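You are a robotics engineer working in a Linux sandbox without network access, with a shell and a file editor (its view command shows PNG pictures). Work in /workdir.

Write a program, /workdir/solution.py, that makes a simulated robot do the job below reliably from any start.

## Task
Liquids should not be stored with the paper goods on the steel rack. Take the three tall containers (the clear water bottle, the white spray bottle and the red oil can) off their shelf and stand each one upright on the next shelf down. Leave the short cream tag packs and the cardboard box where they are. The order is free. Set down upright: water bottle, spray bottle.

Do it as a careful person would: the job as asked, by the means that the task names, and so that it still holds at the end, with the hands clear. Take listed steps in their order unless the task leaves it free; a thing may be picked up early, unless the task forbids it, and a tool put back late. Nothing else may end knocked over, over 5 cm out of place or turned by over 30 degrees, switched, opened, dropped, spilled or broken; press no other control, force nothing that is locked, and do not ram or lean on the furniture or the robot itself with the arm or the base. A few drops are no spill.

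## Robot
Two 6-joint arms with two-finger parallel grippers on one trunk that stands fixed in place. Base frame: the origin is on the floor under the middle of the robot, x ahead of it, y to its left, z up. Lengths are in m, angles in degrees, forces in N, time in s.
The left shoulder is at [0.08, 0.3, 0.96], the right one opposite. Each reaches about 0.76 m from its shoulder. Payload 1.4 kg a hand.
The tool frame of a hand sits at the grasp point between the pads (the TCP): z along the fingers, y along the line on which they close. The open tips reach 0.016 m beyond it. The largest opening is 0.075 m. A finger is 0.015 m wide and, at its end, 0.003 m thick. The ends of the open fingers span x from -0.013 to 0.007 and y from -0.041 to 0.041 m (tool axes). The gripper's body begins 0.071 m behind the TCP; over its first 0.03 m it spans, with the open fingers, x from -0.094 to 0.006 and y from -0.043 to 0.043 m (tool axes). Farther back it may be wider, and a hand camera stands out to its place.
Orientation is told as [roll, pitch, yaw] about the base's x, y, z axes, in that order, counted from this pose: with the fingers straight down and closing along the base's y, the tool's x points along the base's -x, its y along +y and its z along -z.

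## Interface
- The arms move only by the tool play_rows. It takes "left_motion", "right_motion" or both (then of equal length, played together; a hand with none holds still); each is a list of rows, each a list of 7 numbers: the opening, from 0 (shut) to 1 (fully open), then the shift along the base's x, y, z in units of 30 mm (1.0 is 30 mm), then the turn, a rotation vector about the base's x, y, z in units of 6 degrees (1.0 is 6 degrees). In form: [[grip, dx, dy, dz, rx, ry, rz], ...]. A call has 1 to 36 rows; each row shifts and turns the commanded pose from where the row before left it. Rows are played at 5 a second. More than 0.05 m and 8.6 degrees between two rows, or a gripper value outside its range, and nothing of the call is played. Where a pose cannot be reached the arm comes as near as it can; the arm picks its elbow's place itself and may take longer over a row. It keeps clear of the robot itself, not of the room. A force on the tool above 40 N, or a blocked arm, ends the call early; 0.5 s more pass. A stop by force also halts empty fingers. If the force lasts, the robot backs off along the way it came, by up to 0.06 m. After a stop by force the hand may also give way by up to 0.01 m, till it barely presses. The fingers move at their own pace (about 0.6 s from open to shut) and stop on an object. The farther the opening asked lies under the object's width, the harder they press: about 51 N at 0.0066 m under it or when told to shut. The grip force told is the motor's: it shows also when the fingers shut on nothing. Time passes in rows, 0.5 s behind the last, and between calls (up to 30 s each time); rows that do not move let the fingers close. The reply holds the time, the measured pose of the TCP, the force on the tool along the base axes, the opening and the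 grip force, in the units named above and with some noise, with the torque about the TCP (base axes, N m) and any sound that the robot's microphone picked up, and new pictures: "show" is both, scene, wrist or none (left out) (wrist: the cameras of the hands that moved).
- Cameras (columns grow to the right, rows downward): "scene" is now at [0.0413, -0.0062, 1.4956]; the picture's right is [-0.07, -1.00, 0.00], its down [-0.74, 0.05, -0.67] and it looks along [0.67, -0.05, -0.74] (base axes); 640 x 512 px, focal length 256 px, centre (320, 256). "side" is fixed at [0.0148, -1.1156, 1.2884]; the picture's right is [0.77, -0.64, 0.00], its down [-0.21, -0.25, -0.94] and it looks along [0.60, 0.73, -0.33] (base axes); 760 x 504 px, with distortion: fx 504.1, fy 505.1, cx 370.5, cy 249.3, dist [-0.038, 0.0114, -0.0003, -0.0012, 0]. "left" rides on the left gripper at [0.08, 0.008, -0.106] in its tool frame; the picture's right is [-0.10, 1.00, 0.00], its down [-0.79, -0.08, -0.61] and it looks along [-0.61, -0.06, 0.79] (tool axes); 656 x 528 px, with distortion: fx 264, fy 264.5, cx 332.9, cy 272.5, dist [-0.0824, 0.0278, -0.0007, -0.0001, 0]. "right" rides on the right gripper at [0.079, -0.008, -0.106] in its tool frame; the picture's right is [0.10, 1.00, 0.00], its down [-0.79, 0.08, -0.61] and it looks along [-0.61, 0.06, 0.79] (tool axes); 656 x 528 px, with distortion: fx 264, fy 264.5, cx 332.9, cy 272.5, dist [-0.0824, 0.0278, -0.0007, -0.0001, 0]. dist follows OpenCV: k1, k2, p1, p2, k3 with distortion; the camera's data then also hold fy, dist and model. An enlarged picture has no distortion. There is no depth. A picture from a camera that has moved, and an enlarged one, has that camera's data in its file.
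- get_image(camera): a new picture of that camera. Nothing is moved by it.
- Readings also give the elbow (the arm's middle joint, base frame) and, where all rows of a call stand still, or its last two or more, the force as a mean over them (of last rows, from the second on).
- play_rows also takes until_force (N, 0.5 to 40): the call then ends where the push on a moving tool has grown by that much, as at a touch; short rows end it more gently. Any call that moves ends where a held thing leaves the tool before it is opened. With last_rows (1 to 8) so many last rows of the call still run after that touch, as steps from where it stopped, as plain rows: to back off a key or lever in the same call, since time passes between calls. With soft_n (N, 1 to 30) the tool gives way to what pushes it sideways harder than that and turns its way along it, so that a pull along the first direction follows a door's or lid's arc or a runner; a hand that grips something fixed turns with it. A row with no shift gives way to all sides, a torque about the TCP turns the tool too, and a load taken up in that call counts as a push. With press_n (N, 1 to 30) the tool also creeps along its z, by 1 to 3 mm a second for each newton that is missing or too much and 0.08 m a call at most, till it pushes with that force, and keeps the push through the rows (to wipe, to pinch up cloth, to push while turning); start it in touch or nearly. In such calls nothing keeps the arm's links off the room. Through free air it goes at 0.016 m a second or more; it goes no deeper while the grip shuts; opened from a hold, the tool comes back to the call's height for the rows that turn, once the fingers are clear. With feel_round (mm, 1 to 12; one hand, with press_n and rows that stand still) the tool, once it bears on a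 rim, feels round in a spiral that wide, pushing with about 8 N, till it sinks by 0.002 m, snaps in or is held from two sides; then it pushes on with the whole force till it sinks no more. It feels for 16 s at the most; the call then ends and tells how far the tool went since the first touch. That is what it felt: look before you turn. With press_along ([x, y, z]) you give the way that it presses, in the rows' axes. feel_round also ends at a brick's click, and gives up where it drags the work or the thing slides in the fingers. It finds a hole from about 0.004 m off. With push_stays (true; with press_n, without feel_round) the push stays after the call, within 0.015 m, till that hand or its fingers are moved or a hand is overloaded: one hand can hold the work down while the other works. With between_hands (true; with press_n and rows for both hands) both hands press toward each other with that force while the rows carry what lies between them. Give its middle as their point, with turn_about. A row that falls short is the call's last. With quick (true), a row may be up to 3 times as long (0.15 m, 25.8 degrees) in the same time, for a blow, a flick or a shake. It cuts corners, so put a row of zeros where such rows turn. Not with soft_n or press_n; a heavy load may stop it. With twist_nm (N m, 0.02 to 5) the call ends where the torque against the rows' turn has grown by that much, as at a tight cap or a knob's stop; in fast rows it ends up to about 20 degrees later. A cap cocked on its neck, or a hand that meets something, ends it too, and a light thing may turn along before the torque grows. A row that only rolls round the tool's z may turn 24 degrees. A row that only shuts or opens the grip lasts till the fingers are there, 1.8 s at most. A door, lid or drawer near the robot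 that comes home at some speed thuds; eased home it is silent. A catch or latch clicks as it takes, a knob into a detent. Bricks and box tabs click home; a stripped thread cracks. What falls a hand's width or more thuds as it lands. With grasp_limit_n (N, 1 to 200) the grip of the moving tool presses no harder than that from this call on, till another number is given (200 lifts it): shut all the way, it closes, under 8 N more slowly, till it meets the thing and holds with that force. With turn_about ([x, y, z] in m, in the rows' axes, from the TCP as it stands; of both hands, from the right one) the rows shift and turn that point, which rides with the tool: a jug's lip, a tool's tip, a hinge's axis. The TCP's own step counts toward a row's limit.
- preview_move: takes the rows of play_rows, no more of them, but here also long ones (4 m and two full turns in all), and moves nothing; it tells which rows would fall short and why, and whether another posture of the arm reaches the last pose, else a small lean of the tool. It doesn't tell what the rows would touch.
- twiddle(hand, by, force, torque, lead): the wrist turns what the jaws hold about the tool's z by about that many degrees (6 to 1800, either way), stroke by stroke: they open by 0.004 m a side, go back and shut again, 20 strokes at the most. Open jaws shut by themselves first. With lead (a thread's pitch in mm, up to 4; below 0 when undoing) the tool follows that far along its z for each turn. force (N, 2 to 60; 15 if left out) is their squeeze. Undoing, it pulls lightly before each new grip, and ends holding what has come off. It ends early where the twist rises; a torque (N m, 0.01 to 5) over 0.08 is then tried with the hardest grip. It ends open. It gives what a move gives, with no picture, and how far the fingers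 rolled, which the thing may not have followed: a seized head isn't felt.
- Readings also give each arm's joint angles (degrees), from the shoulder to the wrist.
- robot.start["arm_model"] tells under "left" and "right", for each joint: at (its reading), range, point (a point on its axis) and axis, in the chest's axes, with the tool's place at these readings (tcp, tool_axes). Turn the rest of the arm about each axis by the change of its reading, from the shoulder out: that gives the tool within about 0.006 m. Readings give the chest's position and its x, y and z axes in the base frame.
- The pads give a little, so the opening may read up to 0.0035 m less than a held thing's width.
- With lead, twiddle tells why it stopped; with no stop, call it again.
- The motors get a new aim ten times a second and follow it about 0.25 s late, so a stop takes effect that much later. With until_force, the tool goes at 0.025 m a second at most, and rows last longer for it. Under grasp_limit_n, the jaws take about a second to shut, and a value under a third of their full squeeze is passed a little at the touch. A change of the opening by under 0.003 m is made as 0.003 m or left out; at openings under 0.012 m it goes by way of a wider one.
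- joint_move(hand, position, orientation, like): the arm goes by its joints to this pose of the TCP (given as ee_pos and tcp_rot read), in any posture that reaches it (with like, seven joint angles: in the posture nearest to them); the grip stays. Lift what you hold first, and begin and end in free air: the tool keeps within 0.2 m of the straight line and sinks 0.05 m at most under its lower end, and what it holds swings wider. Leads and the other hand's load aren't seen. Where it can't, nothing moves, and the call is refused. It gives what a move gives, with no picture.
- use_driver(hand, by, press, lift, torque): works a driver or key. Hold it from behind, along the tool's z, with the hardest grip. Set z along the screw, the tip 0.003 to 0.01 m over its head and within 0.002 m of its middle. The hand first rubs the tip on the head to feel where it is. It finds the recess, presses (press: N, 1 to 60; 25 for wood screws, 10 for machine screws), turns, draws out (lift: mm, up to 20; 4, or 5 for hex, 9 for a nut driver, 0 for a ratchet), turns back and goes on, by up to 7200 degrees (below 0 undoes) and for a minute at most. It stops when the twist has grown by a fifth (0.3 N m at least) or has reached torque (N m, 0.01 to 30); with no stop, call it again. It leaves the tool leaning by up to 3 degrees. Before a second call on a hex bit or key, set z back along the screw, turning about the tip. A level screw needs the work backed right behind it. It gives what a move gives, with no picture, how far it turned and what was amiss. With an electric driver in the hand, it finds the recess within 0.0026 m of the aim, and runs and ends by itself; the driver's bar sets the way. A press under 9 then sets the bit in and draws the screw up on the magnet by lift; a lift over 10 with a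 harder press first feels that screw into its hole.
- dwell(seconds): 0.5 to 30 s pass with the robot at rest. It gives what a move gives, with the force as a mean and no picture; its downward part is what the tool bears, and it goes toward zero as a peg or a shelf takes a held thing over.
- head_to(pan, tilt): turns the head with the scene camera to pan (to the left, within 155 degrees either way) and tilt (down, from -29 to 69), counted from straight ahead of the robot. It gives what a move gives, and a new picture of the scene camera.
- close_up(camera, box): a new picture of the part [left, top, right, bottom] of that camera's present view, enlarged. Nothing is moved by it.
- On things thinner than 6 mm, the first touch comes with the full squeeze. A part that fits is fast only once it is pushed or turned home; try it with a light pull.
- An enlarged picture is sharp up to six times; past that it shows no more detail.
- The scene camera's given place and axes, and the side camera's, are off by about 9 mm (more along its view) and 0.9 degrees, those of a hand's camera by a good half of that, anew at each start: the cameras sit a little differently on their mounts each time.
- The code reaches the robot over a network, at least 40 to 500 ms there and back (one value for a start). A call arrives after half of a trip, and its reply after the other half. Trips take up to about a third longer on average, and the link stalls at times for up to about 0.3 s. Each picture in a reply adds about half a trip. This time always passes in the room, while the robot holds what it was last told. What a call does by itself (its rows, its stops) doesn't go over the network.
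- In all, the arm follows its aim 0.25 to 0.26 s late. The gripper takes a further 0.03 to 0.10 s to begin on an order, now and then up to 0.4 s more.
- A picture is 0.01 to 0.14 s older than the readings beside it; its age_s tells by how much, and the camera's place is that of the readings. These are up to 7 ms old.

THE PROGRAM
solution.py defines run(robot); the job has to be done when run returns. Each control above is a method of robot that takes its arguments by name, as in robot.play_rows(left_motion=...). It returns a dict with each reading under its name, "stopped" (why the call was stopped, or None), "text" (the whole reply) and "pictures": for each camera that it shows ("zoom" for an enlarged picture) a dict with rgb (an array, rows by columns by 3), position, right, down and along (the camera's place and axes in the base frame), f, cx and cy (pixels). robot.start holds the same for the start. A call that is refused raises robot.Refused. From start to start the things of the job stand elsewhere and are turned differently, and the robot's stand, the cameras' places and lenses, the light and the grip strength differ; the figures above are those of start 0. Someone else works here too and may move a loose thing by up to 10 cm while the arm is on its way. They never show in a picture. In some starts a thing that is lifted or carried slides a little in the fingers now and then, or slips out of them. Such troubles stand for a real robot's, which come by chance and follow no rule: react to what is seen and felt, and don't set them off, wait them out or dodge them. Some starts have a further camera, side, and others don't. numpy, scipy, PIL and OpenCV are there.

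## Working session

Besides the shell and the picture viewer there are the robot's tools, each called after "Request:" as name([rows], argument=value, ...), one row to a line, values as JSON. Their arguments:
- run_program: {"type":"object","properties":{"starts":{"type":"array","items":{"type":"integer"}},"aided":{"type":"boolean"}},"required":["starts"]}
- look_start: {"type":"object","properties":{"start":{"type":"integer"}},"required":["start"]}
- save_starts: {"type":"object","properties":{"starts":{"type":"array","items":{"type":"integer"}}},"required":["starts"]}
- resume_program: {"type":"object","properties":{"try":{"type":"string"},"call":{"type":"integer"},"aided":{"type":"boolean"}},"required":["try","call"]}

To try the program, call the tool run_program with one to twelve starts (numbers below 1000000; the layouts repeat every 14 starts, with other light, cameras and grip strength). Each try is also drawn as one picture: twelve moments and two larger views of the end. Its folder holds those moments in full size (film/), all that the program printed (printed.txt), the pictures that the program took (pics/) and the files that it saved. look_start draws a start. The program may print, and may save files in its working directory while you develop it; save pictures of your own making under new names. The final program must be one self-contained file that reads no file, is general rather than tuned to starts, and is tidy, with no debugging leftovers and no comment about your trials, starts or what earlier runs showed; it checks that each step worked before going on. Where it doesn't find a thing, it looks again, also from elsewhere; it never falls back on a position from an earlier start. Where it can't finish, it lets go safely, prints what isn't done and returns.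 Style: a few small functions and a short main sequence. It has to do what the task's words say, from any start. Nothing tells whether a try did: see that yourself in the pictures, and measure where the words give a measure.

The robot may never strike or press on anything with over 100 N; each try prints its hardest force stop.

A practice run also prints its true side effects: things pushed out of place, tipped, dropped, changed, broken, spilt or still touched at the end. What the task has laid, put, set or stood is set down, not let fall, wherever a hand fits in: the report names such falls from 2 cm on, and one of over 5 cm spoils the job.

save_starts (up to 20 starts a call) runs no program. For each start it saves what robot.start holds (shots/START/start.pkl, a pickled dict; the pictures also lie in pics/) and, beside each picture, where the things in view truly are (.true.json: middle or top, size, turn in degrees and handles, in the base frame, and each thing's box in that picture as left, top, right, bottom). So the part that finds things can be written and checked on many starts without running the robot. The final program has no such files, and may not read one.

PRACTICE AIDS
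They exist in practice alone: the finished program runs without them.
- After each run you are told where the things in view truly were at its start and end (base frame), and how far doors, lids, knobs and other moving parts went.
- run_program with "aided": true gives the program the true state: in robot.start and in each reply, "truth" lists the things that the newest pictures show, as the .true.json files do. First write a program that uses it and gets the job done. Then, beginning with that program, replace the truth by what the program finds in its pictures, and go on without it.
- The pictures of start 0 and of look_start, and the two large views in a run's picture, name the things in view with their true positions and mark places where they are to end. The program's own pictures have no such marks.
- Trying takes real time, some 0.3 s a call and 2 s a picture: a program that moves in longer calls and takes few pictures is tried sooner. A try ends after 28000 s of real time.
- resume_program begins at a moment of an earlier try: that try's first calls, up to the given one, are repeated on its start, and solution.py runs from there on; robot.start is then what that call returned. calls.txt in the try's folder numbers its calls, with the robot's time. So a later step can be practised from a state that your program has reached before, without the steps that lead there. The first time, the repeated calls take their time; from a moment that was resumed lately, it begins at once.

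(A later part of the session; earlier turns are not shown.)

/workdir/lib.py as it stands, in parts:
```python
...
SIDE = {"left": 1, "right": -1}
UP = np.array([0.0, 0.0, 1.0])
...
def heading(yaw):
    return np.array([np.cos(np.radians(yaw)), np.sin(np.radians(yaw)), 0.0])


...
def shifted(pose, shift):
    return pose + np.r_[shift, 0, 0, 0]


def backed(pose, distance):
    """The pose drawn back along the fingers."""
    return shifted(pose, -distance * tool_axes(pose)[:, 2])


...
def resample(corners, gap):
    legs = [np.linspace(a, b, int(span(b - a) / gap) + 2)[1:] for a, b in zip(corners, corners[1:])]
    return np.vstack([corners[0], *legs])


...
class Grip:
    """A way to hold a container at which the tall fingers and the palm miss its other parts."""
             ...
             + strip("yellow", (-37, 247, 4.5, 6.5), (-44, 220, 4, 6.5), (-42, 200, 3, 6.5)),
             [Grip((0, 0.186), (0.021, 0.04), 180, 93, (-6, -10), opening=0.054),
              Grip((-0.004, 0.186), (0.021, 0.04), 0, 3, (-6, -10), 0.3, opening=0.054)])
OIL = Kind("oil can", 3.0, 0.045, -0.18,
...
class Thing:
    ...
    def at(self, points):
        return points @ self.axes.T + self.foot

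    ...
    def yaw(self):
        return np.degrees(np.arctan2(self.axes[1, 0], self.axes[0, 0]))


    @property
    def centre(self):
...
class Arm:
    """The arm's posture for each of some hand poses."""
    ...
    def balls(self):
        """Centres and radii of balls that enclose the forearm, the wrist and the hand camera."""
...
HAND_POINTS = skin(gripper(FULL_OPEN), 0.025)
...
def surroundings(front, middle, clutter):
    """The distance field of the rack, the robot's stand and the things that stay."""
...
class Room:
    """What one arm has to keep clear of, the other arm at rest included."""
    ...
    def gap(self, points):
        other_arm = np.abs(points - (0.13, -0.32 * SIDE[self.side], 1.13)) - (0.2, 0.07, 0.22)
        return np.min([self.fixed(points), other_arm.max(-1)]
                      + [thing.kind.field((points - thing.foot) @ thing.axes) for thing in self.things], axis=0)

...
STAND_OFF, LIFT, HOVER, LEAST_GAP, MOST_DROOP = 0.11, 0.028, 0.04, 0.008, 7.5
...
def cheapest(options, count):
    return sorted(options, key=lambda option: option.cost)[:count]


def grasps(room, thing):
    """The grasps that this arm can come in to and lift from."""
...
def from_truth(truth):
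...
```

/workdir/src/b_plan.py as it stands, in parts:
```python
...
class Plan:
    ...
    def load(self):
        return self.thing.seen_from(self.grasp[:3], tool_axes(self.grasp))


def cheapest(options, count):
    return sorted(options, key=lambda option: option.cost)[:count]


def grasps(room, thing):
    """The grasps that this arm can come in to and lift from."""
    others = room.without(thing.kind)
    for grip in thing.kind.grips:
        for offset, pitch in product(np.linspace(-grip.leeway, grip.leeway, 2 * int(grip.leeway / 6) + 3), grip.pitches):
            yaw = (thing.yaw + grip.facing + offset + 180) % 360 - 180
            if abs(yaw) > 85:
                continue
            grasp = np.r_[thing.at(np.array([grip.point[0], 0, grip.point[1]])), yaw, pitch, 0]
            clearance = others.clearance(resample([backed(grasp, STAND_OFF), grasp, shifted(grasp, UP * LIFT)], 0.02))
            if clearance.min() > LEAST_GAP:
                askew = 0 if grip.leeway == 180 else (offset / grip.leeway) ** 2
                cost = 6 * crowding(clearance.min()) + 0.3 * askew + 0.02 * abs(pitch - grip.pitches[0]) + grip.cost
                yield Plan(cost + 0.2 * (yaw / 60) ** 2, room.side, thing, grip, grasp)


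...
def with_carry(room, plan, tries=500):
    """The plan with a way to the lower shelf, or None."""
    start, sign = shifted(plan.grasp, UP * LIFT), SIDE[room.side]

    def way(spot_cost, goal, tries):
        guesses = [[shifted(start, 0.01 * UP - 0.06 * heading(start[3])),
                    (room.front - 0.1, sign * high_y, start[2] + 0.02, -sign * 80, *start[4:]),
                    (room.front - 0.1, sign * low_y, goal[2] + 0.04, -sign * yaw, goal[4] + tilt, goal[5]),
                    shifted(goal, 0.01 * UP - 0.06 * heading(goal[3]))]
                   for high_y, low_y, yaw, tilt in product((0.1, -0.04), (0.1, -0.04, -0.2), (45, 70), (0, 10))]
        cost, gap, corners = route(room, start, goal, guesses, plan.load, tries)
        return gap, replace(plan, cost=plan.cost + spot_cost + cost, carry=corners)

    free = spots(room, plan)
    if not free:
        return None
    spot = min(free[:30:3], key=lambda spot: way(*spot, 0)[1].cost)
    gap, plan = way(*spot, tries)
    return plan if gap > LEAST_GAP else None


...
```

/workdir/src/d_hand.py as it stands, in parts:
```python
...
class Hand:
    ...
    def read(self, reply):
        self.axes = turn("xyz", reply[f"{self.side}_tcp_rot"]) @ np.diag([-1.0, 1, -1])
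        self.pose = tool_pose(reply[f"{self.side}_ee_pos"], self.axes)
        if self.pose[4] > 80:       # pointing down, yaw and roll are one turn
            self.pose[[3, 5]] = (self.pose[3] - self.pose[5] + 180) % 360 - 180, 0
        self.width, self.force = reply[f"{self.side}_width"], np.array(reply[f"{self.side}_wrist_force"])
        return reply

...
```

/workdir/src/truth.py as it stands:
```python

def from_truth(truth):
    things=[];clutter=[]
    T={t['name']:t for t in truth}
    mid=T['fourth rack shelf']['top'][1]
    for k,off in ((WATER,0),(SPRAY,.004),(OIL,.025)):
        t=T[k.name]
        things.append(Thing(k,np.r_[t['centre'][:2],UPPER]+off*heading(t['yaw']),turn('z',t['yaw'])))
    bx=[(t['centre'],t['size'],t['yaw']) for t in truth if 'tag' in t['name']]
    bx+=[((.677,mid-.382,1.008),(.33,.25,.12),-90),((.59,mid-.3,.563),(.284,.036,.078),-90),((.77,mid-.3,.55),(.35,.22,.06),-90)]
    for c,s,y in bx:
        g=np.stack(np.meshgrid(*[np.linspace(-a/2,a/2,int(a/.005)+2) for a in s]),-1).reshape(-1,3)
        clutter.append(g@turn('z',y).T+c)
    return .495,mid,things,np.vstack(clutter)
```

```bash
cd /workdir && cat t5.py && cat t6.py | head -40 && python3 -c "
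import json
d=json.load(open('shots/1/pics/000_scene.true.json'))
print(d.keys())
for t in d['things']: print(t)
"
```

```text
from t1 import *
sl=tree(SPRAY.pieces[-5:])
A=[0,5,10,20,40,50,60,70,80,90,100,110,120,130,140,150,160,170,175,180]
print('spray rel            ',' '.join('%4d '%y for y in A))
for z in (.182,.189):
  for o in (.05,.075):
    for p in (-20,-10,0,6):
      print('z %.3f o %.3f p %3d '%(z,o,p),' '.join(gap(sl,UP*z-.003*heading(y),y,p,o,.027) for y in A))
al=tree(SPRAY.pieces)
print('body')
A=[0,5,10,15,20,160,165,170,175,180]
print('spray rel               ',' '.join('%4d '%y for y in A))
for z in (.08,.09,.1):
  for dep in (0,-.01):
    for p in (12,16,20):
      print('z %.3f dep %.3f p %3d '%(z,dep,p),' '.join(gap(al,UP*z+dep*heading(y),y,p,.075,.058)[:2]+'/'+gap(sl,UP*z+dep*heading(y),y,p,.075,.058)[3:] for y in A))
from lib import *
import json
np.set_printoptions(linewidth=250,precision=2,suppress=True)
front,mid,things,cl=from_truth(json.load(open(f'shots/5/pics/000_scene.true.json'))['things'])
F=surroundings(front,mid,cl); room=Room('left',F,())
for h,ps in ((.186,(-10,-5,0,5)),(.135,(0,5)),(.085,(14,18)),(.18,(10,15)),(.16,(20,24))):
  for p in ps:
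    P=np.array([(x,y,LOWER+h+dz,yaw,p,0) for x,y,yaw,dz in product(np.arange(.56,.70,.02),np.arange(-.3,.4,.03),range(-75,76,15),(0,.03))])
    a=Arm('left',P); c,r=a.balls()
    hp=HAND_POINTS@a.axes.transpose(0,2,1)+P[:,None,:3]
    gap=np.minimum((room.gap(c)-r).min(1),room.gap(hp).min(1)).reshape(-1,2).min(1)
    lead=np.degrees(a.lead(a.joints()[2],7,np.array([.1,0,0])))
    sp=np.minimum(a.spare,88-np.abs(a.hinge_angle+lead)).reshape(-1,2).min(1)
    sc=np.minimum(gap,.008+.003*sp)
    o=np.argsort(-sc)[:4]
    print('h',h,'p',p,'n>10mm',(sc>.01).sum(),'n>20',(sc>.02).sum(),[(P[2*i][[0,1,3]].round(2).tolist(),int(gap[i]*1000),int(sp[i])) for i in o])
dict_keys(['time_s', 'things'])
{'name': 'water bottle', 'centre': [0.567, 0.147, 1.054], 'size': [0.064, 0.064, 0.213], 'yaw': 124.0, 'tilt': 0, 'foot_top_z': [0.948, 1.161], 'box': [215, 203, 256, 287]}
{'name': 'fourth rack shelf', 'top': [0.715, -0.15, 0.524], 'size': [1.116, 0.426], 'yaw': -90.0}
{'name': 'spray bottle', 'centre': [0.709, 0.107, 1.083], 'size': [0.111, 0.058, 0.27], 'yaw': 29.0, 'tilt': 0, 'foot_top_z': [0.948, 1.218], 'box': [238, 131, 279, 248]}
{'name': 'oil can', 'centre': [0.592, -0.082, 1.041], 'size': [0.186, 0.078, 0.186], 'yaw': -77.0, 'tilt': 0, 'foot_top_z': [0.948, 1.134], 'handles': [[0.613, -0.171, 1.008]], 'box': [299, 202, 383, 274]}
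{'name': 'small tag pack', 'centre': [0.697, 0.265, 0.966], 'size': [0.092, 0.039, 0.036], 'yaw': -3.0, 'tilt': 0, 'foot_top_z': [0.948, 0.984], 'box': [185, 220, 213, 255]}
{'name': 'extra large tag pack', 'centre': [0.697, -0.245, 0.966], 'size': [0.092, 0.039, 0.036], 'yaw': 3.0, 'tilt': 0, 'foot_top_z': [0.948, 0.984], 'box': [388, 212, 415, 247]}
{'name': 'small tag pack', 'centre': [0.697, 0.35, 0.966], 'size': [0.092, 0.039, 0.036], 'yaw': -4.0, 'tilt': 0, 'foot_top_z': [0.948, 0.984], 'box': [149, 221, 181, 256]}
{'name': 'lid', 'centre': [0.567, 0.147, 1.158], 'size': [0.032, 0.032, 0.013], 'yaw': 124.0, 'tilt': 0, 'foot_top_z': [1.151, 1.164], 'box': [215, 193, 233, 208]}
```

```bash
cd /workdir && python3 -c "
import json,pickle
for s in range(34):
    d=json.load(open(f'shots/{s}/pics/000_scene.true.json'))['things']
    T={t['name']:t for t in d}
    S=pickle.load(open(f'shots/{s}/start.pkl','rb'))
    sh=T.get('fourth rack shelf',{})
    print(s,s%14,sh.get('top'),sh.get('yaw'),[ (T[n]['centre'][:2],T[n]['yaw']) if n in T else None for n in ('water bottle','spray bottle','oil can')],[t['centre'][:2] for t in d if 'tag' in t['name']],list(S['pictures']))
" | sort -k2,2n -k1,1n | cut -c1-260
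```

```text
0 0 [0.715, -0.15, 0.524] -90.0 [([0.72, 0.18], 107.0), ([0.652, 0.025], 9.0), ([0.626, -0.12], 0.0)] [[0.626, 0.265], [0.626, 0.35], [0.626, -0.245]] ['scene', 'right', 'left', 'side']
14 0 [0.715, -0.15, 0.524] -90.0 [([0.72, 0.18], 107.0), ([0.652, 0.025], 9.0), ([0.626, -0.12], 0.0)] [[0.626, 0.265], [0.626, 0.35], [0.626, -0.245]] ['scene', 'right', 'left', 'side']
28 0 [0.715, -0.15, 0.524] -90.0 [([0.72, 0.18], 107.0), ([0.652, 0.025], 9.0), ([0.626, -0.12], 0.0)] [[0.626, 0.265], [0.626, 0.35], [0.626, -0.245]] ['scene', 'right', 'left', 'side']
1 1 [0.715, -0.15, 0.524] -90.0 [([0.567, 0.147], 124.0), ([0.709, 0.107], 29.0), ([0.592, -0.082], -77.0)] [[0.697, 0.265], [0.697, -0.245], [0.697, 0.35]] ['scene', 'right', 'left', 'side']
15 1 [0.715, -0.15, 0.524] -90.0 [([0.567, 0.147], 124.0), ([0.709, 0.107], 29.0), ([0.592, -0.082], -77.0)] [[0.697, 0.265], [0.697, -0.245], [0.697, 0.35]] ['scene', 'right', 'left', 'side']
29 1 [0.715, -0.15, 0.524] -90.0 [([0.567, 0.147], 124.0), ([0.709, 0.107], 29.0), ([0.592, -0.082], -77.0)] [[0.697, 0.265], [0.697, -0.245], [0.697, 0.35]] ['scene', 'right', 'left', 'side']
2 2 [0.715, -0.15, 0.524] -90.0 [([0.632, 0.206], -140.0), ([0.589, 0.057], -128.0), ([0.657, -0.07], -178.0)] [[0.58, 0.317], [0.58, 0.402], [0.58, -0.193]] ['scene', 'right', 'left', 'side']
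16 2 [0.715, -0.15, 0.524] -90.0 [([0.632, 0.206], -140.0), ([0.589, 0.057], -128.0), ([0.657, -0.07], -178.0)] [[0.58, 0.317], [0.58, 0.402], [0.58, -0.193]] ['scene', 'right', 'left', 'side']
30 2 [0.715, -0.15, 0.524] -90.0 [([0.632, 0.206], -140.0), ([0.589, 0.057], -128.0), ([0.657, -0.07], -178.0)] [[0.58, 0.317], [0.58, 0.402], [0.58, -0.193]] ['scene', 'right', 'left', 'side']
3 3 [0.715, -0.1, 0.524] -90.0 [([0.593, 0.158], 135.0), ([0.7, 0.035], -104.0), ([0.633, -0.131], -11.0)] [[0.58, 0.333], [0.58, 0.248], [0.58, -0.262]] ['scene', 'right', 'left', 'side']
17 3 [0.715, -0.1, 0.524] -90.0 [([0.593, 0.158], 135.0), ([0.7, 0.035], -104.0), ([0.633, -0.131], -11.0)] [[0.58, 0.333], [0.58, -0.262], [0.58, 0.248]] ['scene', 'right', 'left', 'side']
31 3 [0.715, -0.1, 0.524] -90.0 [([0.593, 0.158], 135.0), ([0.7, 0.035], -104.0), ([0.633, -0.131], -11.0)] [[0.58, 0.333], [0.58, -0.262], [0.58, 0.248]] ['scene', 'right', 'left', 'side']
4 4 [0.715, -0.15, 0.524] -90.0 [([0.572, 0.178], 129.0), ([0.635, 0.018], 88.0), ([0.584, -0.12], -2.0)] [[0.617, 0.265], [0.617, 0.35], [0.617, -0.245]] ['scene', 'right', 'left', 'side']
18 4 [0.715, -0.15, 0.524] -90.0 [([0.572, 0.178], 129.0), ([0.635, 0.018], 88.0), ([0.584, -0.12], -2.0)] [[0.617, 0.265], [0.617, 0.35], [0.617, -0.245]] ['scene', 'right', 'left', 'side']
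32 4 [0.715, -0.15, 0.524] -90.0 [([0.572, 0.178], 129.0), ([0.635, 0.018], 88.0), ([0.584, -0.12], -2.0)] [[0.617, 0.265], [0.617, 0.35], [0.617, -0.245]] ['scene', 'right', 'left', 'side']
5 5 [0.715, -0.15, 0.524] -90.0 [([0.669, 0.084], 123.0), ([0.602, -0.02], 164.0), ([0.584, -0.129], -179.0)] [[0.58, 0.308], [0.58, -0.287], [0.58, 0.223]] ['scene', 'right', 'left', 'side']
19 5 [0.715, -0.15, 0.524] -90.0 [([0.669, 0.084], 123.0), ([0.602, -0.02], 164.0), ([0.584, -0.129], -179.0)] [[0.58, 0.308], [0.58, -0.287], [0.58, 0.223]] ['scene', 'right', 'left', 'side']
33 5 [0.715, -0.15, 0.524] -90.0 [([0.669, 0.084], 123.0), ([0.602, -0.02], 164.0), ([0.584, -0.129], -179.0)] [[0.58, 0.308], [0.58, -0.287], [0.58, 0.223]] ['scene', 'right', 'left', 'side']
6 6 [0.715, -0.15, 0.524] -90.0 [([0.694, 0.177], 109.0), ([0.567, 0.109], 148.0), ([0.605, -0.053], -17.0)] [[0.58, 0.345], [0.58, 0.43], [0.58, -0.165]] ['scene', 'right', 'left', 'side']
20 6 [0.715, -0.15, 0.524] -90.0 [([0.694, 0.177], 109.0), ([0.567, 0.109], 148.0), ([0.605, -0.053], -17.0)] [[0.58, 0.345], [0.58, 0.43], [0.58, -0.165]] ['scene', 'right', 'left', 'side']
7 7 [0.715, -0.15, 0.524] -90.0 [([0.527, 0.14], -137.0), ([0.642, 0.13], 173.0), ([0.593, -0.049], 3.0)] [[0.58, 0.329], [0.58, 0.414], [0.58, -0.181]] ['scene', 'right', 'left', 'side']
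21 7 [0.715, -0.15, 0.524] -90.0 [([0.527, 0.14], -137.0), ([0.642, 0.13], 173.0), ([0.593, -0.049], 3.0)] [[0.58, 0.329], [0.58, 0.414], [0.58, -0.181]] ['scene', 'right', 'left', 'side']
8 8 [0.715, -0.2, 0.524] -90.0 [([0.563, 0.094], -144.0), ([0.677, -0.036], -64.0), ([0.579, -0.179], 7.0)] [[0.58, -0.328], [0.58, 0.267], [0.58, 0.182]] ['scene', 'right', 'left', 'side']
22 8 [0.715, -0.2, 0.524] -90.0 [([0.563, 0.094], -144.0), ([0.677, -0.036], -64.0), ([0.579, -0.179], 7.0)] [[0.58, -0.328], [0.58, 0.267], [0.58, 0.182]] ['scene', 'right', 'left', 'side']
9 9 [0.715, -0.2, 0.524] -90.0 [([0.544, 0.154], -172.0), ([0.647, 0.029], 33.0), ([0.631, -0.161], -178.0)] [[0.58, 0.341], [0.58, 0.256], [0.58, -0.254]] ['scene', 'right', 'left', 'side']
23 9 [0.715, -0.2, 0.524] -90.0 [([0.544, 0.154], -172.0), ([0.647, 0.029], 33.0), ([0.631, -0.161], -178.0)] [[0.58, 0.341], [0.58, -0.254], [0.58, 0.256]] ['scene', 'right', 'left', 'side']
10 10 [0.715, -0.1, 0.524] -90.0 [([0.686, 0.326], 38.0), ([0.622, 0.148], 3.0), ([0.576, 0.021], 171.0)] [[0.58, 0.391], [0.58, 0.476], [0.58, -0.119]] ['scene', 'right', 'left', 'side']
24 10 [0.715, -0.1, 0.524] -90.0 [([0.686, 0.326], 38.0), ([0.622, 0.148], 3.0), ([0.576, 0.021], 171.0)] [[0.58, 0.391], [0.58, 0.476], [0.58, -0.119]] ['scene', 'right', 'left', 'side']
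11 11 [0.715, -0.2, 0.524] -90.0 [([0.707, 0.054], -80.0), ([0.64, -0.118], -16.0), ([0.625, -0.253], 13.0)] [[0.58, 0.228], [0.58, -0.367], [0.58, 0.143]] ['scene', 'right', 'left', 'side']
25 11 [0.715, -0.2, 0.524] -90.0 [([0.707, 0.054], -80.0), ([0.64, -0.118], -16.0), ([0.625, -0.253], 13.0)] [[0.58, 0.228], [0.58, -0.367], [0.58, 0.143]] ['scene', 'right', 'left', 'side']
12 12 [0.715, -0.1, 0.524] -90.0 [([0.548, 0.212], 163.0), ([0.577, 0.041], 10.0), ([0.603, -0.083], -158.0)] [[0.624, 0.315], [0.624, 0.4], [0.624, -0.195]] ['scene', 'right', 'left', 'side']
26 12 [0.715, -0.1, 0.524] -90.0 [([0.548, 0.212], 163.0), ([0.577, 0.041], 10.0), ([0.603, -0.083], -158.0)] [[0.624, 0.315], [0.624, 0.4], [0.624, -0.195]] ['scene', 'right', 'left', 'side']
13 13 [0.715, -0.15, 0.524] -90.0 [([0.694, 0.124], 90.0), ([0.595, 0.061], 77.0), ([0.712, -0.122], -154.0)] [[0.63, 0.265], [0.63, 0.35], [0.63, -0.245]] ['scene', 'right', 'left', 'side']
27 13 [0.715, -0.15, 0.524] -90.0 [([0.694, 0.124], 90.0), ([0.595, 0.061], 77.0), ([0.712, -0.122], -154.0)] [[0.63, 0.265], [0.63, 0.35], [0.63, -0.245]] ['scene', 'right', 'left', 'side']
```

```bash
cd /workdir && python3 - <<'E'
import re
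p='src/a_geom.py'; s=open(p).read()
s=s.replace("""              Grip((-0.004, 0.186), (0.021, 0.04), 0, 3, (-6, -10), 0.3, opening=0.054)])""",
"""              Grip((-0.004, 0.186), (0.021, 0.04), 0, 3, (-6, -10), 0.3, opening=0.054),
              Grip((-0.01, 0.085), (0.05, 0.066), 0, 10, (14, 12, 17), 1.0),
              Grip((0.01, 0.085), (0.05, 0.066), 180, 10, (14, 12, 17), 1.0)])""")
s=s.replace("""self.axes[0, 0]))


    @property""","""self.axes[0, 0]))

    @property""")
open(p,'w').write(s)
E
cat src/a_geom.py src/b_plan.py src/truth.py > lib.py; time python3 t2.py 0 1 2 3 4 5 6 7 8 9 10 11 12 13
```

```text
start 0
  water bottle left  cost 1.1 z0.104 [ 0.72   0.18  -3.323 18.   ] gap 34 carry 28 spare 8 tilt 4 droop [1.5 2.8] legs 0.32 0.55 -> [  0.625   0.21  -30.   ] ways 59 38 3.9s
  oil can      right cost 1.3 z0.176 [ 0.587 -0.12   0.     8.   ] gap 61 carry 28 spare 8 tilt 3 droop [5.6 7.2] legs 0.27 0.63 -> [  0.54   -0.118 -30.   ] ways 53 41 3.4s
  spray bottle right cost 6.7 z0.186 [ 0.652  0.025  9.    -6.   ] gap 65 carry 26 spare 7 tilt 15 droop [ 7.3 11.9] legs 0.32 0.73 -> [  0.681  -0.059 -15.   ] ways 69 10 3.5s
start 1
  water bottle left  cost 0.8 z0.104 [ 0.567  0.147  2.065 18.   ] gap 65 carry 28 spare 9 tilt 2 droop [5.6 2.2] legs 0.20 0.53 -> [  0.625   0.21  -30.   ] ways 64 38 3.4s
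  oil can      left  cost 2.1 z0.176 [  0.583  -0.044 -77.      3.   ] gap 57 carry 26 spare 9 tilt 2 droop [7.3 7.5] legs 0.26 0.54 -> [  0.57   -0.178 -30.   ] ways 50 34 1.9s
   NONE [('spray bottle', array([0.712, 0.109, 0.948]), 29)]
start 2
  water bottle left  cost 1.1 z0.104 [ 0.632  0.206 -0.645 18.   ] gap 37 carry 28 spare 8 tilt 2 droop [5.7 7.2] legs 0.28 0.71 -> [ 0.625  0.21  30.   ] ways 63 37 3.8s
  spray bottle right cost 4.8 z0.186 [ 0.587  0.054 17.125 -6.   ] gap 65 carry 26 spare 7 tilt 17 droop [ 7.4 10.9] legs 0.25 0.75 -> [  0.685  -0.06  -15.   ] ways 68 13 3.3s
  oil can      right cost 1.8 z0.105 [ 0.629 -0.071  2.    28.   ] gap 58 carry 28 spare 8 tilt 9 droop [4.2 4.1] legs 0.28 0.59 -> [  0.592  -0.209 -15.   ] ways 46 37 2.0s
start 3
  water bottle left  cost 1.0 z0.104 [ 0.593  0.158  1.452 18.   ] gap 51 carry 28 spare 8 tilt 2 droop [6.9 7.7] legs 0.25 0.73 -> [ 0.625  0.21  30.   ] ways 65 37 3.8s
  oil can      right cost 1.5 z0.176 [  0.595  -0.124 -11.      3.   ] gap 73 carry 28 spare 7 tilt 5 droop [7.5 7.2] legs 0.30 0.75 -> [  0.57   -0.118 -30.   ] ways 53 39 3.6s
  spray bottle left  cost 6.0 z0.186 [ 0.699  0.031 -5.375 -6.   ] gap 65 carry 25 spare 5 tilt 13 droop [ 7.3 12.8] legs 0.31 0.87 -> [ 0.685  0.06  15.   ] ways 59 13 2.0s
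start 4
  water bottle left  cost 1.0 z0.104 [ 0.572  0.178  1.258 18.   ] gap 63 carry 28 spare 8 tilt 3 droop [6.8 8. ] legs 0.28 0.67 -> [ 0.625  0.21  30.   ] ways 63 37 3.6s
  spray bottle left  cost 5.2 z0.186 [  0.635   0.022 -33.875  -6.   ] gap 65 carry 28 spare 6 tilt 17 droop [ 4.6 12.6] legs 0.27 0.78 -> [ 0.685  0.06  15.   ] ways 66 13 3.4s
  oil can      right cost 1.3 z0.176 [ 0.545 -0.119 -2.     8.   ] gap 89 carry 28 spare 8 tilt 4 droop [7. 7.] legs 0.24 0.61 -> [  0.54   -0.118 -30.   ] ways 53 41 3.5s
start 5
  oil can      right cost 1.4 z0.105 [ 0.556 -0.129  1.    28.   ] gap 43 carry 28 spare 30 tilt 8 droop [4.5 4.7] legs 0.24 0.57 -> [  0.592  -0.088 -30.   ] ways 46 44 4.0s
  spray bottle right cost 5.4 z0.186 [ 0.598 -0.019 -4.375 -6.   ] gap 60 carry 28 spare 7 tilt 17 droop [ 7.4 12.3] legs 0.35 0.60 -> [ 0.625  0.12  15.   ] ways 67 8 4.0s
  water bottle left  cost 1.4 z0.104 [ 0.669  0.084  1.065 18.   ] gap 37 carry 28 spare 7 tilt 4 droop [7.  7.6] legs 0.27 0.74 -> [ 0.625  0.3   30.   ] ways 64 40 4.1s
start 6
  spray bottle right cost 5.5 z0.186 [ 0.564  0.111 -2.938 -6.   ] gap 68 carry 28 spare 6 tilt 14 droop [ 5.8 12.6] legs 0.41 0.61 -> [ 0.625  0.12  15.   ] ways 66 8 4.0s
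  water bottle left  cost 1.3 z0.104 [ 0.694  0.177 -1.323 18.   ] gap 37 carry 28 spare 10 tilt 6 droop [5.9 6.2] legs 0.34 0.64 -> [ 0.625  0.3   30.   ] ways 65 40 3.8s
  oil can      right cost 1.3 z0.176 [  0.568  -0.042 -17.      8.   ] gap 75 carry 28 spare 7 tilt 1 droop [7.2 7.3] legs 0.25 0.63 -> [  0.54   -0.118 -30.   ] ways 47 41 3.7s
start 7
  water bottle left  cost 0.7 z0.104 [ 0.527  0.14   2.355 18.   ] gap 47 carry 28 spare 13 tilt 1 droop [7.3 2.7] legs 0.18 0.51 -> [  0.625   0.21  -30.   ] ways 63 38 3.8s
  oil can      left  cost 1.5 z0.176 [ 0.554 -0.051  3.     8.   ] gap 66 carry 28 spare 8 tilt 4 droop [7.3 6.2] legs 0.21 0.56 -> [  0.57   -0.148 -30.   ] ways 47 41 3.6s
  spray bottle left  cost 5.9 z0.186 [ 0.638  0.13  -1.188 -6.   ] gap 65 carry 26 spare 6 tilt 20 droop [ 5.7 12.1] legs 0.38 0.93 -> [ 0.685  0.06  15.   ] ways 70 13 2.2s
start 8
  water bottle left  cost 1.0 z0.104 [ 0.563  0.094  1.161 18.   ] gap 63 carry 28 spare 8 tilt 3 droop [7.2 7.2] legs 0.26 0.69 -> [ 0.625  0.24  30.   ] ways 64 37 4.0s
  oil can      right cost 1.3 z0.176 [ 0.54  -0.184  7.     8.   ] gap 72 carry 28 spare 8 tilt 3 droop [5.3 7.2] legs 0.25 0.61 -> [  0.54   -0.118 -30.   ] ways 53 41 2.3s
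  spray bottle right cost 5.9 z0.186 [ 0.679 -0.04  46.25  -6.   ] gap 65 carry 28 spare 7 tilt 17 droop [ 6.  11.8] legs 0.30 0.80 -> [  0.685  -0.06  -15.   ] ways 58 13 2.0s
start 9
  water bottle left  cost 1.0 z0.104 [ 0.544  0.154  2.194 18.   ] gap 68 carry 28 spare 8 tilt 1 droop [7.3 7.8] legs 0.24 0.70 -> [ 0.625  0.24  30.   ] ways 63 37 4.3s
  oil can      right cost 1.5 z0.105 [ 0.603 -0.162  2.    28.   ] gap 56 carry 28 spare 25 tilt 3 droop [3.5 4.8] legs 0.28 0.66 -> [  0.592  -0.088 -30.   ] ways 46 44 4.0s
  spray bottle left  cost 6.3 z0.186 [  0.65    0.031 -54.     -6.   ] gap 65 carry 21 spare 7 tilt 19 droop [ 7.4 12.6] legs 0.29 0.82 -> [ 0.685  0.06  15.   ] ways 31 13 3.8s
start 10
  water bottle left  cost 1.1 z0.104 [ 0.686  0.326  8.968 18.   ] gap 37 carry 28 spare 9 tilt 7 droop [3.  1.4] legs 0.30 0.52 -> [  0.595   0.27  -30.   ] ways 65 37 3.8s
  oil can      right cost 1.0 z0.105 [ 0.548  0.025 -5.    24.   ] gap 58 carry 28 spare 12 tilt 6 droop [5.1 4.4] legs 0.25 0.52 -> [ 0.592 -0.15   0.   ] ways 41 37 3.5s
  spray bottle left  cost 6.2 z0.186 [ 0.622  0.148  3.    -6.   ] gap 65 carry 23 spare 8 tilt 16 droop [ 7.5 13.1] legs 0.34 0.89 -> [ 0.682  0.118 30.   ] ways 69 20 2.1s
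start 11
  oil can      right cost 1.5 z0.176 [ 0.587 -0.262  8.5    8.   ] gap 61 carry 28 spare 8 tilt 3 droop [1.4 6.8] legs 0.34 0.60 -> [  0.54   -0.118 -30.   ] ways 51 41 3.9s
  water bottle left  cost 3.5 z0.118 [0.707 0.054 1.29  7.   ] gap 23 carry 28 spare 7 tilt 7 droop [6.2 8.6] legs 0.32 0.77 -> [ 0.595  0.21  45.   ] ways 41 34 4.1s
  spray bottle right cost 6.8 z0.186 [  0.64   -0.118 -16.     -6.   ] gap 65 carry 28 spare 7 tilt 17 droop [ 7.3 11.7] legs 0.38 0.75 -> [  0.681  -0.059 -15.   ] ways 69 10 2.2s
start 12
  water bottle left  cost 0.8 z0.104 [ 0.548  0.212  0.419 18.   ] gap 71 carry 28 spare 8 tilt 2 droop [7.1 1.9] legs 0.15 0.51 -> [  0.595   0.21  -45.   ] ways 65 39 3.8s
  oil can      right cost 1.6 z0.105 [ 0.577 -0.093 22.    28.   ] gap 60 carry 28 spare 11 tilt 1 droop [2.  4.4] legs 0.26 0.53 -> [ 0.592 -0.09   0.   ] ways 46 37 3.6s
  spray bottle left  cost 6.4 z0.186 [ 0.577  0.041 10.    -6.   ] gap 70 carry 26 spare 6 tilt 15 droop [ 7.5 13.5] legs 0.34 0.87 -> [ 0.681  0.059 15.   ] ways 68 10 2.2s
start 13
  spray bottle left  cost 5.8 z0.186 [  0.596   0.065 -39.062  -6.   ] gap 47 carry 28 spare 6 tilt 12 droop [4.9 8.7] legs 0.22 0.89 -> [  0.685   0.06  -60.   ] ways 72 23 3.8s
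  water bottle left  cost 1.2 z0.104 [ 0.694  0.124  2.903 18.   ] gap 37 carry 28 spare 8 tilt 2 droop [7.1 8.1] legs 0.33 0.65 -> [ 0.595  0.21  30.   ] ways 65 39 4.6s
  oil can      right cost 1.3 z0.105 [ 0.687 -0.134 18.    20.   ] gap 36 carry 28 spare 9 tilt 1 droop [1.9 2.2] legs 0.28 0.57 -> [ 0.622 -0.151 30.   ] ways 42 41 2.3s
real	2m23.719s
user	2m23.560s
sys	0m1.575s
```

```bash
cd /workdir && cat > t7.py <<'E'
from lib import *
import json,time,sys
np.set_printoptions(linewidth=250,precision=3,suppress=True)
front,mid,things,cl=from_truth(json.load(open(f'shots/1/pics/000_scene.true.json'))['things'])
F=surroundings(front,mid,cl); th=things[1]
for s in SIDE:
    room=Room(s,front,F,())
    print(s,[(p.grasp.round(2).tolist(),round(p.cost,1)) for p in cheapest(grasps(room,th),3)])
    for z,dx,yaws,ps in ((.186,0,(29,-58,-64,-70,-76,-82),(-10,-6,0,6)),(.085,-.01,(19,24,29),(12,14,17))):
      for yaw in yaws:
        o=[]
        for p in ps:
            g=np.r_[th.at(np.array([dx,0,z])),yaw,p,0]
            P=resample([backed(g,STAND_OFF),g,shifted(g,UP*LIFT)],.02); a=Arm(s,P)
            c,r=a.balls(); hp=HAND_POINTS@a.axes.transpose(0,2,1)+P[:,None,:3]
            gb=(room.gap(c)-r).min(0)
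            o.append('p%d ball%d %3.0f hand %3.0f m %s h %.0f'%(p,gb.argmin(),1e3*gb.min(),1e3*room.gap(hp).min(),np.array([m.min() for m in a.margins]).round(0)[2:],88-np.abs(a.hinge_angle).max()))
        print(z,yaw,' | '.join(o))
E
python3 t7.py
```

```text
left [([0.71, 0.11, 1.13, 26.0, -10.0, 0.0], np.float64(3.6)), ([0.71, 0.11, 1.13, -58.0, -10.0, 0.0], np.float64(3.7)), ([0.7, 0.1, 1.03, 19.0, 14.0, 0.0], np.float64(4.9))]
0.186 29 p-10 ball17  37 hand  84 m [-3. 22. 95.] h 38 | p-6 ball10  47 hand  77 m [ -7.  21. 104.] h 53 | p0 ball10  33 hand  70 m [-14.  21. 118.] h 75 | p6 ball11  12 hand  63 m [-23.  22. 104.] h 59
0.186 -58 p-10 ball17  16 hand  84 m [ 1. 26. 99.] h 40 | p-6 ball6  20 hand  77 m [ -3.  25. 106.] h 53 | p0 ball5  23 hand  70 m [-10.  25. 118.] h 74 | p6 ball11  12 hand  63 m [-19.  26. 107.] h 62
0.186 -64 p-10 ball5   9 hand  84 m [-6. 20. 92.] h 38 | p-6 ball5   9 hand  77 m [ -9.  18. 102.] h 53 | p0 ball5  16 hand  70 m [-16.  18. 118.] h 75 | p6 ball11  12 hand  63 m [-26.  19. 102.] h 54
0.186 -70 p-10 ball4  -1 hand  84 m [-14.  14.  80.] h 35 | p-6 ball4  -1 hand  77 m [-16.  12.  93.] h 52 | p0 ball5   4 hand  70 m [-23.  11. 118.] h 76 | p6 ball4   6 hand  63 m [-34.  13.  95.] h 47
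0.186 -76 p-10 ball3  -4 hand  84 m [-22.  10.  60.] h 27 | p-6 ball4  -7 hand  77 m [-24.   7.  74.] h 45 | p0 ball4  -1 hand  70 m [-31.   5. 118.] h 76 | p6 ball4  -1 hand  63 m [-43.   7.  78.] h 32
0.186 -82 p-10 ball3 -10 hand  84 m [-47.   8.  28.] h -7 | p-6 ball3 -10 hand  77 m [-48.   4.  29.] h -4 | p0 ball4  -5 hand  70 m [-38.  -2. 118.] h 77 | p6 ball3  -4 hand  63 m [-78.   4.  37.] h -8
0.085 19 p12 ball17   2 hand  70 m [  3.  35. 102.] h 73 | p14 ball17   9 hand  70 m [  0.  36. 100.] h 65 | p17 ball17  16 hand  70 m [-5. 38. 97.] h 53
0.085 24 p12 ball17   2 hand  70 m [-2. 29. 98.] h 60 | p14 ball17   9 hand  70 m [-5. 31. 95.] h 56 | p17 ball17  16 hand  70 m [-10.  32.  91.] h 51
0.085 29 p12 ball17   2 hand  70 m [-8. 24. 92.] h 58 | p14 ball17   9 hand  70 m [-11.  25.  89.] h 54 | p17 ball17  16 hand  70 m [-16.  27.  85.] h 45
right []
0.186 29 p-10 ball17  37 hand  84 m [-16.  83. 117.] h 51 | p-6 ball10  47 hand  77 m [-20.  83. 117.] h 60 | p0 ball10  33 hand  70 m [-27.  83. 118.] h 74 | p6 ball10  12 hand  63 m [-35.  83. 118.] h 67
0.186 -58 p-10 ball6  20 hand  84 m [-181.   14.  -37.] h -70 | p-6 ball6  27 hand  77 m [-187.   12.  -46.] h -78 | p0 ball6  27 hand  70 m [-193.   10.  -62.] h -92 | p6 ball5  30 hand  63 m [-197.   11.  -45.] h -78
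0.186 -64 p-10 ball17  16 hand  84 m [-197.   19.  -42.] h -74 | p-6 ball17  25 hand  77 m [-201.   17.  -49.] h -81 | p0 ball7  38 hand  70 m [-206.   16.  -62.] h -92 | p6 ball5  44 hand  63 m [-210.   17.  -49.] h -81
0.186 -70 p-10 ball17   7 hand  84 m [-210.   24.  -45.] h -78 | p-6 ball17  23 hand  77 m [-214.   22.  -52.] h -83 | p0 ball17  44 hand  70 m [-219.   21.  -62.] h -92 | p6 ball5  44 hand  63 m [-222.   22.  -52.] h -82
0.186 -76 p-10 ball17   9 hand  84 m [-223.   29.  -48.] h -80 | p-6 ball17  23 hand  77 m [-226.   28.  -54.] h -85 | p0 ball17  44 hand  70 m [-230.   27.  -62.] h -93 | p6 ball5  51 hand  63 m [-233.   27.  -53.] h -83
0.186 -82 p-10 ball17   9 hand  84 m [-235.   34.  -50.] h -82 | p-6 ball17  23 hand  77 m [-238.   33.  -55.] h -86 | p0 ball17  44 hand  70 m [-242.   32.  -62.] h -93 | p6 ball5  51 hand  63 m [-244.   33.  -55.] h -85
0.085 19 p12 ball17   2 hand  70 m [-21.  69. 114.] h 69 | p14 ball17   9 hand  70 m [-24.  69. 113.] h 66 | p17 ball17  16 hand  70 m [-28.  69. 112.] h 61
0.085 24 p12 ball17   2 hand  70 m [-19.  76. 115.] h 69 | p14 ball17   9 hand  70 m [-22.  76. 115.] h 66 | p17 ball17  16 hand  70 m [-27.  76. 114.] h 62
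0.085 29 p12 ball17   2 hand  70 m [-18.  83. 117.] h 69 | p14 ball17   9 hand  70 m [-21.  83. 117.] h 66 | p17 ball17  16 hand  70 m [-26.  84. 117.] h 63
```

```bash
cd /workdir && cat t1.py | head -30; sed -i 's/for p in (-20,-10,0,6)/for p in (-20,-15,-10,-6,0)/' t5.py; python3 t5.py
```

```text
from lib import *
from scipy.spatial import cKDTree
import functools
np.set_printoptions(linewidth=250,precision=3,suppress=True)
@functools.cache
def gp(o): return skin(gripper(o),.003)
def tree(p): return cKDTree(skin(p,.0015))
def gap(tr,pt,yaw,p,o,w,back=(0,.01,.02,.03,.045,.06,.08),nose=None):
    pose=np.r_[pt,yaw,p,0]; R=tool_axes(pose)
    res=[]
    for P in (np.vstack([gp(o)-(0,0,b) for b in back]),gp(round(w,3))):
        if nose is not None: P=P[(P[:,2]<-.0615)|(np.abs(P[:,1])>.02)]
        res.append(min(.02,tr.query(P@R.T+pt,distance_upper_bound=.02)[0].min()))
    return '%2d/%-2d'%(1000*res[0],1000*res[1])
if __name__=='__main__':
  sl=tree(SPRAY.pieces[-5:]); trig=tree(SPRAY.pieces[-2:])
  print('spray rel     ',' '.join('%4d '%y for y in range(0,181,10)))
  for z,a,b in ((.186,.0135,.0135),(.172,.018,.0155),(.16,.0245,.0175),(.148,.031,.0195),(.125,.043,.025)):
    for dep in (-.004,):
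      for p in (-8,0,8):
        print('z %.3f p %3d '%(z,p),' '.join(gap(sl,UP*z+dep*heading(y),y,p,.075 if z<.18 else .06,2*np.hypot(a*heading(y)[1],b*heading(y)[0])) for y in range(0,181,10)))
  ol=tree(OIL.pieces[6:])
  print('oil cap rel   ',' '.join('%4d '%y for y in range(140,181,5)))
  for z in (.104,.107):
    for dep in (0,-.005):
      for p in (15,20,25,30):
        print('z %.3f dep %.3f p %3d '%(z,dep,p),' '.join(gap(ol,UP*z+dep*heading(y),y,p,.075,.038) for y in range(140,181,5)))
spray rel                0     5    10    20    40    50    60    70    80    90   100   110   120   130   140   150   160   170   175   180 
z 0.182 o 0.050 p -20  19/8  16/4  12/1   5/0   0/0   0/0   0/6   1/12  5/16  8/19 10/20 11/19 13/17 15/16 19/16 19/16 18/16 19/16 20/16 20/16
z 0.182 o 0.050 p -15  19/8  15/4  12/0   5/0   0/0   0/0   0/6   0/11  4/15  7/18  9/19 11/16 13/14 15/12 16/12 15/12 15/12 16/12 17/12 19/12
z 0.182 o 0.050 p -10  18/8  15/4  11/1   4/0   0/0   0/0   0/5   0/11  4/15  7/18  9/16 11/12 11/10 12/8  12/7  12/8  11/8  13/8  15/7  17/8 
z 0.182 o 0.050 p  -6  13/8  13/2   9/0   3/0   0/0   0/0   0/5   0/10  3/15  7/18  9/13 10/10  8/7   9/5   9/4   9/5   8/5  11/4  13/4  15/5 
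z 0.182 o 0.050 p   0   6/4   5/1   5/0   0/0   0/0   0/0   0/4   0/10  3/14  6/14  8/9   5/5   4/2   5/0   5/0   4/0   4/0   8/0  11/0  14/3 
z 0.182 o 0.075 p -20  20/8  20/4  20/1  17/0   5/0   1/0   0/6   0/12  0/16  0/19  3/20  5/19  9/17 13/16 19/16 20/16 20/16 20/16 20/16 20/16
z 0.182 o 0.075 p -15  20/8  20/4  20/0  17/0   5/0   0/0   0/6   0/11  0/15  0/18  2/19  6/16 10/14 14/12 19/12 20/12 20/12 20/12 20/12 20/12
z 0.182 o 0.075 p -10  18/8  18/4  18/1  15/0   5/0   0/0   0/5   0/11  0/15  0/18  2/16  6/12 10/10 14/8  17/7  17/8  19/8  20/8  20/7  20/8 
z 0.182 o 0.075 p  -6  13/8  13/2  13/0  12/0   4/0   0/0   0/5   0/10  0/15  0/18  2/13  6/10 10/7  15/5  15/4  15/5  17/5  20/4  20/4  20/5 
z 0.182 o 0.075 p   0   6/4   5/1   5/0   6/0   2/0   0/0   0/4   0/10  0/14  0/14  1/9   5/5  10/2  12/0  11/0  12/0  15/0  20/0  20/0  20/3 
z 0.189 o 0.050 p -20  19/8  15/4  12/1   4/0   0/0   0/0   0/6   1/11  4/15  7/18  9/16  9/13 10/11 12/10 13/9  12/10 12/10 13/9  15/9  17/9 
z 0.189 o 0.050 p -15  19/8  15/4  11/0   4/0   0/0   0/0   0/5   0/11  4/15  7/17  9/13  9/10  9/8  10/6  10/6   9/6   9/6  11/6  13/5  15/6 
z 0.189 o 0.050 p -10  17/8  14/3  10/0   4/0   0/0   0/0   0/5   0/10  4/15  7/15  8/11  6/7   6/4   7/2   7/2   6/3   6/3   9/2  11/2  14/4 
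z 0.189 o 0.050 p  -6  12/7  12/2   9/0   0/0   0/0   0/0   0/5   0/10  3/14  6/13  7/9   4/4   3/1   4/0   4/0   3/0   3/0   8/0  11/0  14/2 
z 0.189 o 0.050 p   0   6/4   5/0   5/0   0/0   0/0   0/0   0/3   0/9   3/14  6/10  3/5   0/1   0/0   1/0   1/0   0/0   1/0   8/0  11/0  14/2 
z 0.189 o 0.075 p -20  20/8  20/4  20/1  17/0   5/0   0/0   0/6   0/11  0/15  0/18  0/16  1/13  4/11 10/10 17/9  17/10 19/10 20/9  20/9  20/9 
z 0.189 o 0.075 p -15  20/8  20/4  20/0  17/0   4/0   0/0   0/5   0/11  0/15  0/17  0/13  0/10  4/8  10/6  14/6  15/6  17/6  20/6  20/5  20/6 
z 0.189 o 0.075 p -10  17/8  17/3  17/0  13/0   4/0   0/0   0/5   0/10  0/15  0/15  0/11  0/7   5/4  10/2  12/2  13/3  16/3  20/2  20/2  20/4 
z 0.189 o 0.075 p  -6  12/7  12/2  12/0  12/0   4/0   0/0   0/5   0/10  0/14  0/13  0/9   1/4   5/1  10/0  10/0  11/0  15/0  20/0  20/0  20/2 
z 0.189 o 0.075 p   0   6/4   5/0   5/0   6/0   0/0   0/0   0/3   0/9   0/14  0/10  0/5   0/1   5/0   8/0   7/0   9/0  14/0  20/0  20/0  20/2 
body
spray rel                   0     5    10    15    20   160   165   170   175   180 
z 0.080 dep 0.000 p  12   7/13  7/13  6/13  4/13  2/14  2/20  4/20  6/20  6/20  7/20
z 0.080 dep 0.000 p  16   6/8   6/8   6/8   4/8   2/9   2/20  4/20  6/20  6/20  6/20
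z 0.080 dep 0.000 p  20   3/3   3/3   3/3   3/3   2/3   2/20  4/20  4/20  4/20  4/20
z 0.080 dep -0.010 p  12   8/16  7/16  6/16  4/16  2/17  2/20  4/20  6/20  7/20  8/20
z 0.080 dep -0.010 p  16   8/11  7/11  6/11  4/11  2/11  2/20  4/20  6/20  7/20  8/20
z 0.080 dep -0.010 p  20   6/6   6/6   6/6   4/6   2/7   2/20  4/20  6/20  7/20  8/20
z 0.090 dep 0.000 p  12   3/4   3/3   4/4   4/4   2/4   2/20  4/20  6/20  7/20  8/20
z 0.090 dep 0.000 p  16   0/0   0/0   0/0   0/0   0/0   2/20  4/20  6/20  7/20  8/20
z 0.090 dep 0.000 p  20   0/0   0/0   0/0   0/0   0/0   2/20  4/20  6/20  7/20  8/20
z 0.090 dep -0.010 p  12   8/9   7/9   6/9   4/10  2/10  2/20  4/20  6/20  7/20  8/20
z 0.090 dep -0.010 p  16   1/1   1/1   2/2   2/2   2/2   2/20  4/20  6/20  7/20  8/20
z 0.090 dep -0.010 p  20   0/0   0/0   0/0   0/0   0/0   2/20  4/20  6/20  7/20  8/20
z 0.100 dep 0.000 p  12   0/0   0/0   0/0   0/0   0/0   2/20  4/20  6/20  7/20  8/20
z 0.100 dep 0.000 p  16   0/0   0/0   0/0   0/0   0/0   2/17  4/17  6/17  7/18  8/18
z 0.100 dep 0.000 p  20   0/0   0/0   0/0   0/0   0/0   2/12  4/12  6/12  7/13  8/13
z 0.100 dep -0.010 p  12   6/6   6/6   6/6   4/7   2/8   2/20  4/20  6/20  7/20  8/20
z 0.100 dep -0.010 p  16   0/0   0/0   0/0   0/0   0/0   2/20  4/20  6/20  7/20  8/20
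z 0.100 dep -0.010 p  20   0/0   0/0   0/0   0/0   0/0   2/16  4/16  6/16  7/16  8/16
```

```bash
cd /workdir && python3 - <<'E'
p='src/a_geom.py'; s=open(p).read()
s=s.replace("""              Grip((-0.01, 0.085), (0.05, 0.066), 0, 10, (14, 12, 17), 1.0),
              Grip((0.01, 0.085), (0.05, 0.066), 180, 10, (14, 12, 17), 1.0)])""",
"""              Grip((-0.004, 0.184), (0.021, 0.04), 0, 10, (-10, -15), 2.0, opening=0.064),
              Grip((-0.01, 0.082), (0.05, 0.066), 0, 10, (14, 12, 17), 1.0),
              Grip((0.01, 0.085), (0.05, 0.066), 180, 10, (14, 12, 17), 1.0)])""")
s=s.replace("180, 93, (-6, -10), opening","180, 93, (-6, -10, -15), opening")
open(p,'w').write(s)
p='src/b_plan.py'; s=open(p).read()
s=s.replace("[backed(grasp, STAND_OFF), grasp, shifted(grasp, UP * LIFT)]","[backed(grasp, STAND_OFF), grasp, lifted(grasp)]")
s=s.replace("start, sign = shifted(plan.grasp, UP * LIFT), SIDE[room.side]","start, sign = lifted(plan.grasp), SIDE[room.side]")
s=s.replace('''def cheapest(options''','''def lifted(grasp):
    return shifted(grasp, LIFT * UP - 0.3 * LIFT * heading(grasp[3]))


def cheapest(options''')
open(p,'w').write(s)
E
cat src/a_geom.py src/b_plan.py src/truth.py > lib.py; python3 t7.py | grep -v '^0'; time python3 t2.py 1 0 10
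```

```text
left [([0.71, 0.11, 1.13, 26.0, -10.0, 0.0], np.float64(2.0)), ([0.71, 0.11, 1.13, 24.0, -10.0, 0.0], np.float64(2.3)), ([0.71, 0.11, 1.13, 19.0, -10.0, 0.0], np.float64(2.4))]
right []
start 1
  water bottle left  cost 0.8 z0.104 [ 0.567  0.147  2.065 18.   ] gap 65 carry 28 spare 10 tilt 1 droop [4.2 2.3] legs 0.20 0.55 -> [  0.625   0.21  -30.   ] ways 64 38 3.7s
  oil can      left  cost 2.0 z0.176 [  0.583  -0.044 -77.      3.   ] gap 57 carry 28 spare 8 tilt 7 droop [1.8 7.3] legs 0.20 0.52 -> [  0.57   -0.178 -30.   ] ways 50 34 2.1s
   NONE [('spray bottle', array([0.712, 0.109, 0.948]), 29)]
start 0
  water bottle left  cost 1.2 z0.104 [ 0.72   0.18   2.484 18.   ] gap 37 carry 28 spare 9 tilt 3 droop [3.8 8.1] legs 0.32 0.76 -> [ 0.625  0.21  30.   ] ways 59 37 4.1s
  oil can      right cost 1.3 z0.176 [ 0.587 -0.12   0.     8.   ] gap 61 carry 28 spare 7 tilt 3 droop [5.9 7.2] legs 0.25 0.63 -> [  0.54   -0.118 -30.   ] ways 53 41 3.5s
  spray bottle right cost 6.7 z0.186 [ 0.652  0.025  9.    -6.   ] gap 65 carry 26 spare 7 tilt 15 droop [ 7.3 11.8] legs 0.31 0.74 -> [  0.681  -0.059 -15.   ] ways 69 10 3.7s
start 10
  water bottle left  cost 1.1 z0.104 [ 0.686  0.326  8.968 18.   ] gap 37 carry 28 spare 14 tilt 1 droop [3.2 2.6] legs 0.32 0.52 -> [  0.595   0.27  -30.   ] ways 65 37 4.0s
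  oil can      right cost 1.0 z0.105 [ 0.548  0.025 -9.    24.   ] gap 58 carry 28 spare 9 tilt 4 droop [4.5 4.2] legs 0.24 0.50 -> [ 0.592 -0.15   0.   ] ways 39 37 3.6s
  spray bottle left  cost 6.2 z0.186 [ 0.622  0.148  3.    -6.   ] gap 65 carry 23 spare 8 tilt 16 droop [ 7.5 13.1] legs 0.34 0.89 -> [ 0.682  0.118 30.   ] ways 69 20 2.1s
real	0m28.644s
user	0m28.890s
sys	0m0.256s
```

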